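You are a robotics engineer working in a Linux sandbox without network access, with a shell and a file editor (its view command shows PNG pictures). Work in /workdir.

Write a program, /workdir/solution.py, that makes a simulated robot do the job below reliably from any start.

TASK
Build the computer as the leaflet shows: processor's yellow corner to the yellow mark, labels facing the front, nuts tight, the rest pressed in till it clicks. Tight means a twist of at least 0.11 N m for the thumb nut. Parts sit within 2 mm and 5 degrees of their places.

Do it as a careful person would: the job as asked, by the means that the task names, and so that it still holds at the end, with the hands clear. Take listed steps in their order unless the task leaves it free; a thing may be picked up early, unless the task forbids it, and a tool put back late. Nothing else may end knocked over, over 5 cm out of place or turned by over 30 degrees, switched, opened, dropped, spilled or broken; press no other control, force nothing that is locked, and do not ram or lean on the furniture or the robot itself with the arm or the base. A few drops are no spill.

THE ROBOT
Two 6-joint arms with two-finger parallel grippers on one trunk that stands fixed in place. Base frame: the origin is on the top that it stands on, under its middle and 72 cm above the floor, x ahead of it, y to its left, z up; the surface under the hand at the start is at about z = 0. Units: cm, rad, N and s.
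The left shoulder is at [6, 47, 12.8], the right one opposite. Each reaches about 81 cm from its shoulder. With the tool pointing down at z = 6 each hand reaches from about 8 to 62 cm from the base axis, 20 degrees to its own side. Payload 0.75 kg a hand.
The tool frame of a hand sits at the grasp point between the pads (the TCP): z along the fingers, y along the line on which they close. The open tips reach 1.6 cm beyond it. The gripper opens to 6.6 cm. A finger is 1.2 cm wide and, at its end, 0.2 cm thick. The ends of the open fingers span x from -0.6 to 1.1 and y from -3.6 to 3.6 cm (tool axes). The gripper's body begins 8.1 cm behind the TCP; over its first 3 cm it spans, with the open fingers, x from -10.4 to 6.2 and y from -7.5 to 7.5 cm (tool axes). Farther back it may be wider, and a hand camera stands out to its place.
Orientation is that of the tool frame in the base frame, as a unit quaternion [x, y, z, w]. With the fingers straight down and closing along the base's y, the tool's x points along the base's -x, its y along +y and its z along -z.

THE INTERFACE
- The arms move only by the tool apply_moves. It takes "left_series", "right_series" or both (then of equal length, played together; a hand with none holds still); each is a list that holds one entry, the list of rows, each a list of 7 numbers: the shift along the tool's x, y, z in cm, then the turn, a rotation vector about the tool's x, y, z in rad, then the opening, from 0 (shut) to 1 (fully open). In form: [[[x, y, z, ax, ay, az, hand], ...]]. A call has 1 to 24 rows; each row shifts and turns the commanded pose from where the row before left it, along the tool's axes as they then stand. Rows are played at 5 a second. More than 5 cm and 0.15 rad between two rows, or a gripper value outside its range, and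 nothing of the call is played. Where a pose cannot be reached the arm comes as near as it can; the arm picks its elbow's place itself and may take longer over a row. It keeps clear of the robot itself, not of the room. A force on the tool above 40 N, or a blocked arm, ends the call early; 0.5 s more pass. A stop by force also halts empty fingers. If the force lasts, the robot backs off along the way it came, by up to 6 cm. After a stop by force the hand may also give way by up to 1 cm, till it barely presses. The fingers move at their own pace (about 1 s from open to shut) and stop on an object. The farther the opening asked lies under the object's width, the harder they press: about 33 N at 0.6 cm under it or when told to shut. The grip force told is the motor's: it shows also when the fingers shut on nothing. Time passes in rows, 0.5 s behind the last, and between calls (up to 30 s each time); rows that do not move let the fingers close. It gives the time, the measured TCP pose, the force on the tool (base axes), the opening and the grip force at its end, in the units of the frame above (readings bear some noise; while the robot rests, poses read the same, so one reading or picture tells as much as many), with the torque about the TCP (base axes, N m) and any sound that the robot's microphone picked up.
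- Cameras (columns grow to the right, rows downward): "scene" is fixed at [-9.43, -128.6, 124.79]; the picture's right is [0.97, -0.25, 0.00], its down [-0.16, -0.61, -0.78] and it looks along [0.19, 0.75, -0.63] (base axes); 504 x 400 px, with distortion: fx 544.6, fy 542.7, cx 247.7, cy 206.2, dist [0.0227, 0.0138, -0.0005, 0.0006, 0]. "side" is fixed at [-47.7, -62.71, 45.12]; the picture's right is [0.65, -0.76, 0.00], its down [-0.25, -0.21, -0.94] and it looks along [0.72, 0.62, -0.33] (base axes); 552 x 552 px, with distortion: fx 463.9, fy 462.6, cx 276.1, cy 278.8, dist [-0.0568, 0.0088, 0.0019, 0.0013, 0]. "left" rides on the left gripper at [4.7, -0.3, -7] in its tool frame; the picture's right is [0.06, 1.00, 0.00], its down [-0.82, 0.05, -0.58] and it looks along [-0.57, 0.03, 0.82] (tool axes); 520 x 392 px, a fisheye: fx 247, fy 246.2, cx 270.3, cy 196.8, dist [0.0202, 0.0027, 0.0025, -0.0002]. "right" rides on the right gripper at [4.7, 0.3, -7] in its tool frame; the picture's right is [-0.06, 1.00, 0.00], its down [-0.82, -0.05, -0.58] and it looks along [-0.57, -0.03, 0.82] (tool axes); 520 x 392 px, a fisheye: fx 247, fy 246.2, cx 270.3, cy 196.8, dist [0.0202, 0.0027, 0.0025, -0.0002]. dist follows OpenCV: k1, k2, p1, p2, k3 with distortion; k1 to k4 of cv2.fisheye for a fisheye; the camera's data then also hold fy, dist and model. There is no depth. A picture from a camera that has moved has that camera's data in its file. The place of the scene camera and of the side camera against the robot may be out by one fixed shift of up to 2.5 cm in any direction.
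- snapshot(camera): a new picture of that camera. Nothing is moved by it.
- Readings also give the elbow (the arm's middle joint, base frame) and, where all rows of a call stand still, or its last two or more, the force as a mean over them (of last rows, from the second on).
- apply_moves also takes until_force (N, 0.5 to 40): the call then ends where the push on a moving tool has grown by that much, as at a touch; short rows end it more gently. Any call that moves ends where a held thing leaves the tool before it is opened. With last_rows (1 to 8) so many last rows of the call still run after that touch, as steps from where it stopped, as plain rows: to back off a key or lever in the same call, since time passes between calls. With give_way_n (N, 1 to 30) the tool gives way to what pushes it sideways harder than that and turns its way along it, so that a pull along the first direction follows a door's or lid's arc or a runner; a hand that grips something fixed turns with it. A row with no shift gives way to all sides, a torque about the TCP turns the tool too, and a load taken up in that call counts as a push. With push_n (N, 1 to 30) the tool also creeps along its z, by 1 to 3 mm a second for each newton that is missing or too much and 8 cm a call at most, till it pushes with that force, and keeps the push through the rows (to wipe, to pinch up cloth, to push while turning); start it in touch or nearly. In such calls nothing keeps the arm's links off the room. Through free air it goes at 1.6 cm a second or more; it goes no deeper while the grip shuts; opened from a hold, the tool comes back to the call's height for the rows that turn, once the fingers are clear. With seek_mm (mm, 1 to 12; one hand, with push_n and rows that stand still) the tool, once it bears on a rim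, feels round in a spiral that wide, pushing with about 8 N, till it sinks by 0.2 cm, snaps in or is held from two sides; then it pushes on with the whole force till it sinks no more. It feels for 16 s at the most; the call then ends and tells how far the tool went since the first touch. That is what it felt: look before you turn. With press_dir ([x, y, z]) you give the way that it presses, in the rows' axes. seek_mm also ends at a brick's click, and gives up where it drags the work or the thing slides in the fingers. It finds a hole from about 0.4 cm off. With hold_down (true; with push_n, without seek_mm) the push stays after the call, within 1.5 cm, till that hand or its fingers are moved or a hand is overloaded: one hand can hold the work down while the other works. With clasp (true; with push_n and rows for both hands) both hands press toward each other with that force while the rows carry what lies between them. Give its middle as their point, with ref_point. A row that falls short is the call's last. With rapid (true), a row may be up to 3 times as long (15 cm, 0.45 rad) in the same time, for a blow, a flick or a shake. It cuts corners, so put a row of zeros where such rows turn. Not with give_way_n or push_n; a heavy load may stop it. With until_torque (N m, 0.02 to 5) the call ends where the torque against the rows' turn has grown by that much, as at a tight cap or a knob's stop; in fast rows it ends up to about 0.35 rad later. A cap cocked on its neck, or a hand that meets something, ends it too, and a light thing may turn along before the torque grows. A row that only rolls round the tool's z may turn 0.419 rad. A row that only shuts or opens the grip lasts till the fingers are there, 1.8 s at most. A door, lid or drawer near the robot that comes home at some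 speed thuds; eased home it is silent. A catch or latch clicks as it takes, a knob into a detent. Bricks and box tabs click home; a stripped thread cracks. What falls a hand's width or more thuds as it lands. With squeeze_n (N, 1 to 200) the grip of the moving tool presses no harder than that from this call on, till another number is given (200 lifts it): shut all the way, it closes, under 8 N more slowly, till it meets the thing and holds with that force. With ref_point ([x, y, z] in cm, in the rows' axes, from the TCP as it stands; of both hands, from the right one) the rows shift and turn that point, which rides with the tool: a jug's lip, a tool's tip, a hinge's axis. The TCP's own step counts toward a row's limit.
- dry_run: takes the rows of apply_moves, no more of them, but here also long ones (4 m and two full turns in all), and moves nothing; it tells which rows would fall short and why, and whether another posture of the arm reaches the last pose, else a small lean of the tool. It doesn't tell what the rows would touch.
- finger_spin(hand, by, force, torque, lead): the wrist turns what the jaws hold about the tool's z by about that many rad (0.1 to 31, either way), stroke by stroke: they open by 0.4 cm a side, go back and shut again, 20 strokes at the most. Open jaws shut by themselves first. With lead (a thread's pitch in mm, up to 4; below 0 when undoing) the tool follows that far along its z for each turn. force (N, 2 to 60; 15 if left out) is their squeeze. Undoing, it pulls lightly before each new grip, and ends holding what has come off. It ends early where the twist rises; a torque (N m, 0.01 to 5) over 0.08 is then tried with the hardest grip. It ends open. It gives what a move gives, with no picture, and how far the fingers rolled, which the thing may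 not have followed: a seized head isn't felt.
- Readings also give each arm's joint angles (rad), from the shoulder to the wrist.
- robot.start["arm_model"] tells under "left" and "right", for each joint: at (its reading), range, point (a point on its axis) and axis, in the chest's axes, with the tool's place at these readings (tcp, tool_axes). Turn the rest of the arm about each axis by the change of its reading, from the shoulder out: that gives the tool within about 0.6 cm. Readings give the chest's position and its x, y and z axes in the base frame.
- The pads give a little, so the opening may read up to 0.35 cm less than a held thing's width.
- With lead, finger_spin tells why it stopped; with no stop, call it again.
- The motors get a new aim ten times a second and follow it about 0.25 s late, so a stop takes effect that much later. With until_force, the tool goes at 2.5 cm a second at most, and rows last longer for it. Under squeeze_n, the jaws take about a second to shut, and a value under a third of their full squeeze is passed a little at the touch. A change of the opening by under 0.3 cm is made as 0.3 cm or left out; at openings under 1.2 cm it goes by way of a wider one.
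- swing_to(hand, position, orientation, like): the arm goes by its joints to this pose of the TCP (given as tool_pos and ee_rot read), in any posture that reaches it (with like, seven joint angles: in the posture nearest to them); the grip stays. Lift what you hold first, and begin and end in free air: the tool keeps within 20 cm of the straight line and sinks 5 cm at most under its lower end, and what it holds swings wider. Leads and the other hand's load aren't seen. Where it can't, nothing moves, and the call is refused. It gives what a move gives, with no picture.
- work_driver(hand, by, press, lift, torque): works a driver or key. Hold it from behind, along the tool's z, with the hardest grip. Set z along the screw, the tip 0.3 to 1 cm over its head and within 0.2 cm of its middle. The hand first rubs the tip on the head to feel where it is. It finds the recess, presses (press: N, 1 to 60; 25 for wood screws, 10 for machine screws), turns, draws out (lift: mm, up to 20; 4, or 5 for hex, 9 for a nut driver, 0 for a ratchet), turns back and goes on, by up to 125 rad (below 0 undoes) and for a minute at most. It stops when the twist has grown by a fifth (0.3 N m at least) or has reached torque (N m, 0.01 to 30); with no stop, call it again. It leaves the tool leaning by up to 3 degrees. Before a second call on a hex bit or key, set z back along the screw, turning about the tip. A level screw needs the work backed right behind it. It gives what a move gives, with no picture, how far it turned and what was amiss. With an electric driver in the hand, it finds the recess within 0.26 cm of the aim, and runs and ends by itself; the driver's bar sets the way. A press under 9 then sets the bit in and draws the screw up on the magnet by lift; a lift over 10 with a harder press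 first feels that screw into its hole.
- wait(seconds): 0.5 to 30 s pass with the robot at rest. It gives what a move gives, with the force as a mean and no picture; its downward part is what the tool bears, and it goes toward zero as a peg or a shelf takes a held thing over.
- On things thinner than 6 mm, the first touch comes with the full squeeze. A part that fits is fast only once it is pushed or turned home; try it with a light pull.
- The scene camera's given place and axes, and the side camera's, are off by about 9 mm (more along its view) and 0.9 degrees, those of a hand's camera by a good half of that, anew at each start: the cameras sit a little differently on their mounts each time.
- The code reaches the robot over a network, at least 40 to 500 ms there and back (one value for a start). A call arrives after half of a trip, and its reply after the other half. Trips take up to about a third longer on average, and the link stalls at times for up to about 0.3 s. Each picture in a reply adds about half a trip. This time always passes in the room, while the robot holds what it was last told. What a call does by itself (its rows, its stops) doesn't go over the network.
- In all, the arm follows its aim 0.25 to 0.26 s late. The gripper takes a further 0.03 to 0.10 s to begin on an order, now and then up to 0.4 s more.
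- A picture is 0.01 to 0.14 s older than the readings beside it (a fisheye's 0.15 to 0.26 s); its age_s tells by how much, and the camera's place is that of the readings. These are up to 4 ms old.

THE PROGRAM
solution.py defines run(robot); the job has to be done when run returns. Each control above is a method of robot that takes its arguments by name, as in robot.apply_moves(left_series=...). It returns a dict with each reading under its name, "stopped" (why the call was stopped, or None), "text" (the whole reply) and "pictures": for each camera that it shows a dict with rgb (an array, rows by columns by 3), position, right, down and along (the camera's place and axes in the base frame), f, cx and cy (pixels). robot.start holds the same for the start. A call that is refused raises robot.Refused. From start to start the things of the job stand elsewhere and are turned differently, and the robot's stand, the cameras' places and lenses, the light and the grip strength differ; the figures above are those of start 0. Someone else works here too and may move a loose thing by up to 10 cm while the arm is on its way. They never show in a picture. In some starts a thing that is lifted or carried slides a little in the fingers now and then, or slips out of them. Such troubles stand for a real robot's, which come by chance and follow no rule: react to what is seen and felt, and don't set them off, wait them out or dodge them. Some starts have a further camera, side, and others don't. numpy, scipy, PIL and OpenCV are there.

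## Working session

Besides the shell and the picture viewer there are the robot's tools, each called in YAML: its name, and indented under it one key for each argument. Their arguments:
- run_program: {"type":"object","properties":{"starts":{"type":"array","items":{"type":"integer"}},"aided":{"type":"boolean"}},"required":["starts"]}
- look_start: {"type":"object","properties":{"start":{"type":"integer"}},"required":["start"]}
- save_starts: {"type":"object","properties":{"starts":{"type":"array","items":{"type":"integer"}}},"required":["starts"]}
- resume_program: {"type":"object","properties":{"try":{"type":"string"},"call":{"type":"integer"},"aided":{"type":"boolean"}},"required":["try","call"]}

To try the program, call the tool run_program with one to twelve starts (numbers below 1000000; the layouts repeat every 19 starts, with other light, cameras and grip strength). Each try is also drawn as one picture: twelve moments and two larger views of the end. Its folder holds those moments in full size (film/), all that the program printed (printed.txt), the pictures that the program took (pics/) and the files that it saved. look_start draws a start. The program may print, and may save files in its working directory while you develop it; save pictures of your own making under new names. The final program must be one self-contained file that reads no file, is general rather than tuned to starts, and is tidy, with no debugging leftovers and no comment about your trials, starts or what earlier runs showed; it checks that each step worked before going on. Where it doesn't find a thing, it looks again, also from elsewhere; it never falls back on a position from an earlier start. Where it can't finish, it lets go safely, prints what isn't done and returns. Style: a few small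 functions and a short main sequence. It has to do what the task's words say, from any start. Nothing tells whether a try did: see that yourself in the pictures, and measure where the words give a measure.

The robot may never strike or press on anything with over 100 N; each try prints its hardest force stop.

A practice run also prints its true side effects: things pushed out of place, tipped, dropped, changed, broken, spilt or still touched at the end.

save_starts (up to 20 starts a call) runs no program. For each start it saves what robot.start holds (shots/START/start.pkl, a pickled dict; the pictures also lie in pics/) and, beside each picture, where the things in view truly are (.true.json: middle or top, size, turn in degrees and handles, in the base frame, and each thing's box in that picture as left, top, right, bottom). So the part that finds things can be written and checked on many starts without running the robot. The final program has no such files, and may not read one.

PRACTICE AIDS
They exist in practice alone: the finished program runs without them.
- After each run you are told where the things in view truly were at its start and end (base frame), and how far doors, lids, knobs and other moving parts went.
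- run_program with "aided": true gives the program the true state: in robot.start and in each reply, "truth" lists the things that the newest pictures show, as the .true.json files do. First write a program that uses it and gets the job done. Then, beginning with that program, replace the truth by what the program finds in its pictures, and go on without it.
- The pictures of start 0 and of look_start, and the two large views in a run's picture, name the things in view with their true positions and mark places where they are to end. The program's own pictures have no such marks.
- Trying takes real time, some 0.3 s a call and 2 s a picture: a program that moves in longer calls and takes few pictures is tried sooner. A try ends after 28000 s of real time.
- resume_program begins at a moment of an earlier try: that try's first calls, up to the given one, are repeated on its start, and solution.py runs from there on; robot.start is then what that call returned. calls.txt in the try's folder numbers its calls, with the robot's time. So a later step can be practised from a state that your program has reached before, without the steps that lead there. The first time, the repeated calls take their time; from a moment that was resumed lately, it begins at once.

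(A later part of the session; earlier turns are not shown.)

View /workdir/tmp/m.png

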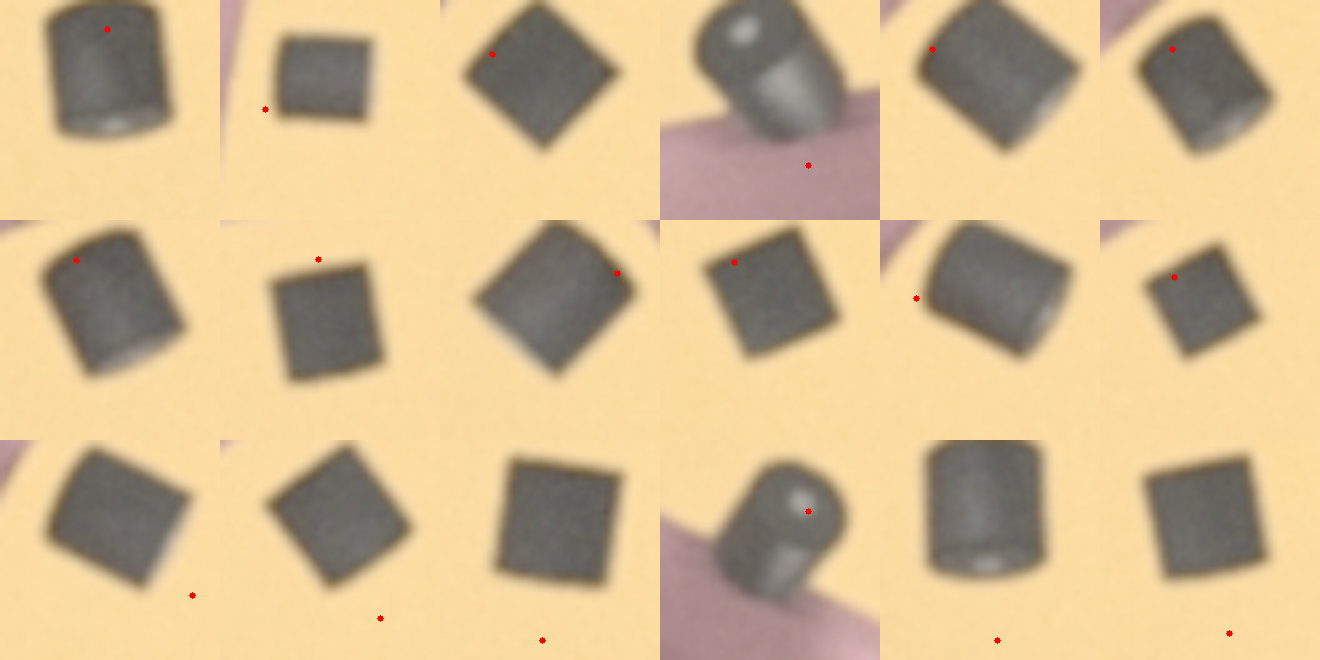

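```bash
cd /workdir; ls dev src runs | head -150; wc -l src/*.py
```

```text
dev:
__pycache__
an.py
base0.py
build.py
c1.py
c2.py
cal3.pkl
cam0.py
ck.py
cm.py
collect.py
e.py
ex.py
fake.py
fitk.py
fr.py
fr2.py
fr3.py
fr4.py
fr5.py
fr6.py
fr7.py
g1.py
g10.py
g11.py
g12.py
g13.py
g14.py
g2.py
g3.py
g4.py
g5.py
g6.py
g7.py
g8.py
g9.py
hook.py
k1.py
k2.py
kin0.py
lab.py
lg.py
lj.py
o2.py
ortho.py
sfm.py
st.py
sub.py
t1.py
t10.py
t11.py
t12.py
t2.py
t3.py
t4.py
t5.py
t6.py
t7.py
t8.py
t9.py
texts.py
v1.py
v10.py
v2.py
v3.py
v5.py
v6.py
v7.py
v8.py
v9.py

runs:
002_start9
003_start0
004_start3
005_start3
006_start3
007_start3
008_start3
009_start11
009_start14
010_start11
010_start14
011_start0
011_start16
011_start17
011_start5
012_start14
013_start14
014_start14
015_start14
016_start14
017_start14
018_start14
019_start14
020_start14
021_start14
022_start14
023_start14
024_start14
025_start14
026_start14
027_start14
028_start14
029_start14
030_start14
031_start14
032_start14
033_start14
034_start14
035_start3
036_start14
037_start14
038_start3
038_start5
039_start3
040_start3
041_start14
041_start5
042_start5
042_start6
043_start0

src:
__pycache__
arm.py
cell.py
finder.py
geo.py
head.txt
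model.py
parts.py
plan.py
search.py
solid.py
space.py
survey.py
vision.py
work.py
world.py
   199 src/arm.py
   155 src/cell.py
   239 src/finder.py
    87 src/geo.py
    55 src/model.py
    79 src/parts.py
   126 src/plan.py
   126 src/search.py
   119 src/solid.py
    57 src/space.py
    85 src/survey.py
   154 src/vision.py
   430 src/work.py
    93 src/world.py
  2004 total
```

```bash
cd /workdir; cat src/work.py
```

```text
from plan import *

import builtins; mark = lambda cell, tag: builtins.MARK(cell, tag)  # dbg


# ---------------------------------------------------------------- taking, passing and carrying parts

PAD, STROKE = TIP - 0.4 * Z, 2.85


def reach(arm, goal, step=2.5, exact=0.05):
    """Moves the tool straight to a pose, allowing for the error seen in the last pictures; it may touch down a little short of it."""
    goal, bias, heights = goal @ inv(arm.trim), arm.bias, []
    for attempt in range(7):
        played = arm.line(goal, step)
        (far, angle), within = apart(arm.tool, goal), exact + 0.008 * attempt
        heights.append((arm.tool - goal)[2, 3])
        if played and far < 2 * within and angle < 15 * within and np.hypot(*(arm.tool - goal)[:2, 3]) < within:
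            return
        if not played or (attempt and min(heights) > 0.08 and sum(heights) > 0.5 and heights[-1] > heights[-2] - 0.1):
            note('    blocked', np.array(heights), (arm.tool - goal)[:3, 3], arm.reply['stopped'])  # dbg
            arm.bias = bias * played
            arm.relax()
            if played and heights[-1] < 0.38:
                return
            raise Trouble(f"the {arm.side} hand was held up")


def hold(arm, part, at, loose):
    part.put(at, loose, 0.04, loose, 0.015, loose / 3, 0.015, holder=arm, pivot=PAD)
    arm.load, part.proofs = part, []


def held_at(part):
    return part.holder.tool @ part.holder.trim @ part.at


def close_on(arm, part, number, grasp):
    """Shuts the fingers on a part, which centres it between them; tells whether they hold it."""
    width, at = part.kind.grasps[1][number], held_at(part) if part.holder else part.at
    arm.grip(0)
    if not width - 0.5 < arm.width < width + 0.25:
        note('    width', arm.width)  # dbg
        arm.grip(arm.width + 1.2)
        return False
    hold(arm, part, from_twist(to_twist(inv(arm.tool @ arm.trim) @ at @ grasp) * (1, 0, 1, 0, 1, 0)) @ inv(grasp), 0.15)
    part.grasp = number
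    return True


def withdraw(arm):
    """Backs the open fingers off along their length, or upward where that is not possible."""
    tool = arm.tool @ arm.trim
    for goal in (tool @ shift(z=-3.5), shift(z=3.5) @ tool, tool @ shift(z=-2)):
        if np.all(np.isfinite(arm.straight(goal))):
            return reach(arm, goal, 1.2, 1)


def let_go(arm, gap):
    """Opens the fingers by a gap a side and backs off; the part is taken to stay where it is."""
    part, at = arm.load, held_at(arm.load)
    arm.grip(arm.width + 0.15 + 2 * gap)
    arm.load = None
    part.put(at, 0.2, 0.05)
    withdraw(arm)


def ease_out(arm):
    """Draws a part up out of its slot, rocking it a little so that it does not wedge."""
    tips = arm.tool @ shift(*TIP)
    poses = [shift(z=0.16 * row) @ tips @ turn(0, (2, 0, -2, 0)[row % 4]) @ shift(*-TIP) for row in range(14)]
    arm.follow(arm.ik(np.repeat(poses, 2, 0)))


def pick(cell, arm, part, shots, number, options):
    """Takes a lying part by the numbered grasp and lifts it."""
    grasp, opening = part.kind.grasps[0][number], part.kind.grasps[1][number] + 2 * options.gap[number]
    aim, middle = options.at[number] @ grasp, carry(part.at, part.shape.middle)
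    part.tried.append(number)
    cell.clear_away(cell.other(arm))
    arm.grip(opening)
    cell.go(arm, arm.ik(aim @ shift(z=-3)))
    cell.widen(arm)
    part.put(options.at[number], 0.3, 0.05)
    if not refine(cell, shots + cell.shoot(arm), part) or np.linalg.norm(carry(part.at, part.shape.middle) - middle) > 0.6:
        raise Trouble(f"the {part.name} is not where it was")
    part.put(min(part.at @ part.kind.alike, key=lambda at: apart(at @ grasp, aim)[1]), 0.3, 0.05)
    arm.grip(opening)
    reach(arm, part.at @ grasp @ shift(z=-1.2), 1.2, 0.12)
    reach(arm, part.at @ grasp, 1.5, 0.07)
    racked = part.mat and part.at[2, 2] > 0.8 and part in riders(cell, part.mat, part.mat.at)
    if part.kind.lands:
        arm.line(shift(z=-0.1) @ arm.tool, push=-3 * Z)
    if not close_on(arm, part, number, grasp):
        withdraw(arm)
        raise Trouble(f"the {part.name} was missed")
    taken = arm.tool @ arm.trim
    if racked:
        ease_out(arm)
    reach(arm, shift(z=4) @ taken, 1.0, 1)
    if racked and not in_place(cell, cell.shoot(arm), part.mat)[0]:
        arm.line(taken @ inv(arm.trim), 0.5, 0 * Z)
        let_go(arm, options.gap[number])
        raise Trouble(f"the {part.name} stuck in its holder")
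    part.tried.pop()
    measure_held(cell, part, [arm], keep=True)


def search_hand(cell, shots, part):
    """Tries where a part may have slid to between the pads."""
    evidence, tool = [Evidence(shot, staged(shot, known(cell, [part]))) for shot in shots], part.holder.tool @ part.holder.trim
    slides = [tool @ shift(*PAD + RANDOM.normal(size=3) * (0.5, 0, 0.5)) @ turn(1, RANDOM.normal() * 12) @ shift(*-PAD) @ part.at for _ in range(300)]
    off = to_twist(shift(*-PAD) @ inv(tool) @ match(evidence, part.shape, np.array(slides), 0.2, 0.04)[0] @ inv(part.at) @ shift(*PAD))
    return shift(*PAD) @ from_twist(off * (1, 0, 1, 0, 1, 0)) @ shift(*-PAD) @ part.at


def measure_held(cell, part, arms, keep=False):
    """Measures how a part sits in the hand, also by the pictures kept of it unless it has slid since; gives the new ones."""
    arm, shots = part.holder, cell.shoot(*arms)
    if arm.width < part.kind.grasps[1][part.grasp] - 0.5:
        raise Trouble(f"the {part.name} has slipped out")

    def test(reaches):
        return hits([outline for outline in measure(cell, part.proofs + shots, part, reaches) if outline.shot in shots], part)

    found, at = test((7, 4, 3, 2)), part.at
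    for search in (False, True):
        if found.mean() < 0.6:
            steady = dict(vars(part))
            hold(arm, part, search_hand(cell, shots, part) if search else at, 0.4)
            slid = test((12, 7, 4, 3, 2))
            slid.sum() >= 1.25 * found.sum() + 12 and note('    slid?', search, found.sum(), len(found), slid.sum(), len(slid), to_twist(inv(at) @ part.at))  # dbg
            if slid.sum() < 1.25 * found.sum() + 12:
                vars(part).update(steady)
                slid = test((3, 2))
            found = slid
    part.proofs += shots * keep
    (keep or found.mean() < .6) and note('    held', found.sum(), len(found), carry(inv(part.at), TIP), to_twist(inv(part.at) @ inv(part.kind.grasps[0][part.grasp]))[3:] * 57)  # dbg
    if found.mean() < 0.25 and len(found) > 60:
        raise Trouble(f"the {part.name} is not seen in the hand")
    return shots


def watch(cell, part, shunned=()):
    """Takes the free hand to where its camera tells most of a held part."""
    arm, watcher, foot = part.holder, cell.other(part.holder), held_at(part)[None, :3, 3]
    choices = np.concatenate([cell.viewpoints(watcher, foot, near, near + 8, cell.figure(arm) + list(shunned), 30, 15) for near in (13, 21, 29)])
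    cell.go(watcher, telling(cell, watcher, part, choices, insight(cell, arm, None, part)))
    cell.widen(watcher)


def inspect(cell, part):
    """Measures a held part afresh, over the bare table."""
    arm = part.holder
    tools = shift(z=4) @ bench(cell, part) @ ROUND @ inv(part.at)
    cell.clear_away(cell.other(arm))
    cell.go(arm, cell.reachable(arm, arm.ik(tools), -strain(arm, arm.ik(tools))))
    watch(cell, part)
    hold(arm, part, part.at, 0.3)
    measure_held(cell, part, cell.arms, keep=True)
    cell.clear_away(cell.other(arm))


def hand_over(cell, part, number):
    """Passes the held part to the other hand, which takes it by the numbered grasp."""
    giver, taker = part.holder, cell.other(part.holder)
    grasp, width = (column[number] for column in part.kind.grasps[:2])
    at = meeting(cell, part, giver, inv(part.at), grasp)
    if at is None:
        raise Trouble(f"no place to pass the {part.name} on")
    cell.clear_away(taker)
    cell.go(giver, giver.ik(at @ inv(part.at)))
    taker.grip(width + 2.4)
    cell.go(taker, taker.ik(held_at(part) @ grasp @ shift(z=-5)))
    for back, gap, exact in ((2.2, 1.2, 0.15), (0, 0.7, 0.1)):
        measure_held(cell, part, cell.arms)
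        taker.grip(width + 2 * gap)
        reach(taker, held_at(part) @ grasp @ shift(z=-back), 1.2, exact)
    if not close_on(taker, part, number, grasp):
        withdraw(taker)
        raise Trouble(f"the {part.name} was missed in passing it on")
    giver.load = None
    giver.grip(giver.width + 1.4)
    withdraw(giver)
    measure_held(cell, part, cell.arms, keep=True)


def set_down(cell, part, at, gap):
    """Stands the held part on the table."""
    arm, tool = part.holder, at @ inv(part.at)
    cell.go(arm, arm.ik(shift(z=2.5) @ tool))
    reach(arm, shift(z=0.7) @ tool, 1.2, 0.2)
    arm.line(tool, 0.4, -2 * Z)
    let_go(arm, gap)


# ---------------------------------------------------------------- fitting parts

def line_up(cell, part, seat):
    """Brings a held part right over its seat (in the board's frame), watched by both cameras."""
    arm, over = part.holder, lambda height: shift(z=part.kind.entry + height) @ cell.board.at @ seat @ inv(part.at)
    cell.go(arm, arm.ik(over(1.6)))
    watch(cell, part, cell.figure(arm, arm.ik(over(-part.kind.entry))))
    for attempt in range(6):
        shots = measure_held(cell, part, cell.arms)
        if not attempt and find_again(cell, shots, cell.board):
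            raise Trouble("the board has been moved")
        off = to_twist(inv(over(0.35) @ part.at) @ held_at(part))
        if attempt and np.hypot(*off[:2]) < 0.05 + 0.01 * attempt and np.linalg.norm(off[3:]) < 0.015 + 0.002 * attempt:
            break
        reach(arm, over(0.35), 1.0)
    note('  lined', attempt, off[:3], np.degrees(off[3:]).round(1))  # dbg


def press_in(arm, home, most):
    """Presses straight down toward a tool pose, harder and harder, until there is a click or the fingers slip past it."""
    force = 0
    while force <= most and not arm.clicked and (height := (arm.tool - home)[2, 3]) > -0.25:
        played = arm.line(shift(z=height - 0.15) @ home, push=-force * Z)
        note(f"  {force}N {(arm.tool - home)[:3, 3]}", 'CLICK' * arm.clicked, arm.reply['stopped'] or '', end='')  # dbg
        force += 4 * (height - (arm.tool - home)[2, 3] < 0.1) if played else 99
    note('')  # dbg
    arm.relax()


def insert(cell, part, seat):
    """Lowers a lined-up part into its socket and pushes it as far as the hold allows; tells whether it clicked."""
    arm, goal = part.holder, cell.board.at @ seat
    arm.clicked, home = False, goal @ inv(arm.trim @ part.at)
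    arm.line(shift(z=max(part.kind.entry - 0.4, 0)) @ home, 0.5, 0 * Z)
    note('    entered', (held_at(part) - goal)[:3, 3], end='')  # dbg
    press_in(arm, home, part.kind.push)
    if not arm.clicked and part.kind.entry > 0.5 and part.kind.push > 12:
        measure_held(cell, part, cell.arms)
        note('    after', to_twist(inv(goal) @ held_at(part)) * (1, 1, 1, 57, 57, 57))  # dbg
    if not arm.clicked and part.kind.entry > 0.5 and (held_at(part) - goal)[2, 3] > part.kind.entry - 0.17:
        reach(arm, shift(z=1.5) @ arm.tool @ arm.trim, 1.0, 1)
        raise Trouble(f"the {part.name} did not go in")
    return arm.clicked


def deliver(cell, part, shots):
    """Takes a part to its seat and fastens it, or takes it one leg nearer; tells whether it is fast."""
    plan, final = next_leg(cell, part)
    note(part.name, ''.join(arm.side[0] for arm, _ in plan.chain), round(plan.cost, 1), 'tilt', round(np.degrees(np.arccos(min(plan.steepness, 1)))), '' if final else 'relay')  # dbg
    if not part.holder:
        pick(cell, plan.chain[0][0], part, shots, plan.chain[0][1], plan.pick)
    for _, number in plan.chain[1:]:
        hand_over(cell, part, number)
    if not final:
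        set_down(cell, part, plan.goal, plan.gap)
        return False
    seat = inv(cell.board.at) @ plan.goal
    line_up(cell, part, seat)
    mark(cell, 'over')  # dbg
    clicked, part.presses = insert(cell, part, seat), 0
    let_go(part.holder, plan.gap)
    mark(cell, 'let')  # dbg
    return clicked or fasten(cell, part)


def hover(cell, part, tools, width):
    """Takes the better placed hand, open, to just above the best of some tool poses (part's frame); gives the arm and that pose."""
    poses = (seating(cell, part) @ part.kind.alike)[:, None] @ tools
    poses = shift(z=np.clip(offset(cell, part)[1], 0, part.kind.entry)) @ poses[poses[..., 2, 2] < -0.85]
    costs = [access(cell, arm, cell.board.at @ poses, np.full(len(poses), width), cell.ground([part]), 3)[0] + 10 * poses[:, 2, 2] for arm in cell.arms]
    side, number = np.unravel_index(np.argmin(costs), np.shape(costs))
    if not np.isfinite(costs[side][number]):
        raise Trouble(f"no way to get at the {part.name}")
    arm = cell.arms[side]
    cell.clear_away(cell.other(arm))
    cell.go(arm, arm.ik(shift(z=2.8) @ cell.board.at @ poses[number]))
    cell.widen(arm)
    measure(cell, cell.shoot(arm), None, (8, 5, 3, 2))
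    return arm, cell.board.at @ poses[number]


def press_home(cell, part):
    """Presses a part that lies in its socket with two fingertips; tells whether it clicked."""
    spot, axis, spread = part.kind.presser
    arm, aim = hover(cell, part, pose(np.roll(np.eye(3), axis - 1, 0), spot + 0.4 * Z) @ SWIVELS @ shift(*-TIP), spread)
    arm.grip(spread)
    reach(arm, aim, 1.0, 0.1)
    arm.clicked = False
    arm.line(shift(z=-0.4) @ arm.tool, 0.5, 0 * Z)
    press_in(arm, shift(z=part.seat[2, 3] + spot[2] - carry(aim, TIP)[2]) @ aim @ inv(arm.trim), 32)
    withdraw(arm)
    return arm.clicked


def take_nut(arm, aim, squeeze):
    """Winds the open hand back and grips the head of a nut anew."""
    arm.grip(2.7)
    arm.roll(-STROKE)
    if apart(arm.tool, aim)[0] > 0.12:
        reach(arm, aim, 1.0, 0.06)
    arm.grip(0, squeeze_n=squeeze)
    if not 1.3 < arm.width < 2.0:
        raise Trouble("the thumb nut was missed")


def twist_tight(arm):
    """Turns a seated nut on slowly, until the fingers slip; gives the twist (N m) that it took."""
    twists = [0]
    while len(twists) < 11 and (len(twists) < 6 or twists[-1] > 0.07) and min(twists[-2:]) < 0.19:
        arm.roll(arm.aim[5] + 0.03, 0.015, 3)
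        twists.append(arm.twist())
    note('    twists', np.array(twists), arm.width)  # dbg
    return np.sort(twists)[-2:].mean()


def tighten(cell, part):
    """Takes a nut that stands on its stud from straight above and turns it, stroke by stroke; tells whether it is tight."""
    arm, aim = hover(cell, part, (shift(z=4.45) @ DOWN)[None], 1.77)
    aim, travel, arm.trim = aim @ inv(arm.trim), aim[2, 3] - part.seat[2, 3] - 4.45, np.eye(4)
    aim = aim @ turn(2, np.degrees(arm.offset.value[5] - STROKE - arm.ik(aim)[5]))
    arm.grip(2.7)
    arm.roll(-STROKE)
    reach(arm, shift(z=1.3) @ aim, 1.0, 0.12)
    try:
        for stroke in range(14):
            head = shift(z=-min(0.06 * stroke, travel)) @ aim
            take_nut(arm, head @ shift(x=-0.1), 22)
            arm.line(shift(z=head[2, 3] - 0.06 - arm.tool[2, 3]) @ arm.tool, push=-1.5 * Z)
            free = arm.roll(STROKE, until_torque=0.08)
            arm.relax()
            note(f"    {stroke} {arm.read[5]:.1f} {arm.tool[2, 3] - head[2, 3]:.2f}", end='')  # dbg
            if not free:
                take_nut(arm, head @ shift(x=-0.28), 200)
                if twist_tight(arm) > 0.135:
                    return True
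        return False
    finally:
        arm.grip(2.7, squeeze_n=200)
        withdraw(arm)


def fasten(cell, part):
    """Presses or screws home a part that lies loose at its seat; tells whether that was done."""
    part.presses += 1
    return tighten(cell, part) if part.shape is NUT else part.kind.presser and press_home(cell, part)


def seating(cell, part):
    """The seat of a part in the board's frame, turned as the part lies."""
    return min(part.seat @ part.kind.alike, key=lambda seat: apart(cell.board.at @ seat, part.at)[1])


def offset(cell, part):
    """How a lying part is off its seat: sideways and upward (cm) and in angle (degrees)."""
    off = inv(cell.board.at @ seating(cell, part)) @ part.at
    return np.hypot(*off[:2, 3]), off[2, 3], np.degrees(np.arccos(min(off[2, 2], 1))) if part.kind.alike is ROUND else apart(off, np.eye(4))[1]


def advance(cell, part):
    """Takes the next step with a part, by where it is; tells whether it is built in."""
    if part.holder:
        inspect(cell, part)
        return deliver(cell, part, None)
    if part.shape is NUT and 0 < part.presses < 3:
        return fasten(cell, part)
    shots = pinpoint(cell, part)
    aside, up, angle = offset(cell, part)
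    if aside < 3: note('  seen', np.array([aside, up, angle]))  # dbg
    if part.kind.play:
        return np.all(np.less((aside, up, angle), part.kind.play)) or deliver(cell, part, shots)
    jammed = part.presses > 1 and up > 0.2 and part.shape is not NUT
    return fasten(cell, part) if aside < 0.35 and up < part.kind.entry + 0.2 and angle < 10 and not jammed else deliver(cell, part, shots)


def lay_down(cell, part):
    """Puts a held part on the bare table, turned as it is."""
    at = pose(held_at(part)[:3, :3]) @ shift(*-part.shape.middle)
    set_down(cell, part, bench(cell, part) @ shift(z=-carry(at, part.shape.corners)[:, 2].min()) @ at, 0.5)


def recover(cell):
    """Notes what has been lost from the hands, and backs them off from what they are close to."""
    for arm in cell.arms:
        part = arm.load
        if part and (arm.lost or arm.width < part.kind.grasps[1][part.grasp] - 0.5):
            part.put(shift(*held_at(part)[:2, 3]), 1)
            arm.load = None
        arm.lost = False
        if cell.room(arm, arm.joints[None], cell.ground()) < 1:
            with contextlib.suppress(Trouble):
                reach(arm, shift(z=2) @ arm.tool @ arm.trim, 1.0, 1) if arm.load else withdraw(arm)


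def install(cell, part):
    """Builds one part in; from then on it counts as a piece of the board."""
    for attempt in range(14):
        try:
            if part.holder and attempt % 4 == 3 and part.kind.stands:
                lay_down(cell, part)
            if advance(cell, part):
                at = seating(cell, part)
                cell.board.shape, part.base = Shape(*cell.board.shape.solids, *[solid.moved(at) for solid in part.shape.solids]), None
                return
        except Trouble as trouble:
            print(f"{part.name}: trying again, as {trouble}")
            note(f"!! {trouble}", [arm.reply['stopped'] for arm in cell.arms]); mark(cell, 'trouble')  # dbg
            recover(cell)
    raise Trouble(f"the {part.name} could not be built in")


def retire(cell):
    """Empties both hands and takes them out of the way."""
    for arm in cell.arms:
        with contextlib.suppress(Trouble):
            if arm.load:
                lay_down(cell, arm.load)
            cell.clear_away(arm)
            cell.widen(arm)


# ---------------------------------------------------------------- the job

def run(robot):
    cell = Cell(robot)
    missing = list(cell.parts)
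    try:
        survey(cell)
        while missing:
            install(cell, missing[0])
            missing.pop(0)
        print("All parts are built in.")
    except (Trouble, robot.Refused) as trouble:
        print(f"Stopping, as {trouble}. Not built in: {', '.join(part.name for part in missing)}.")
    retire(cell)
```

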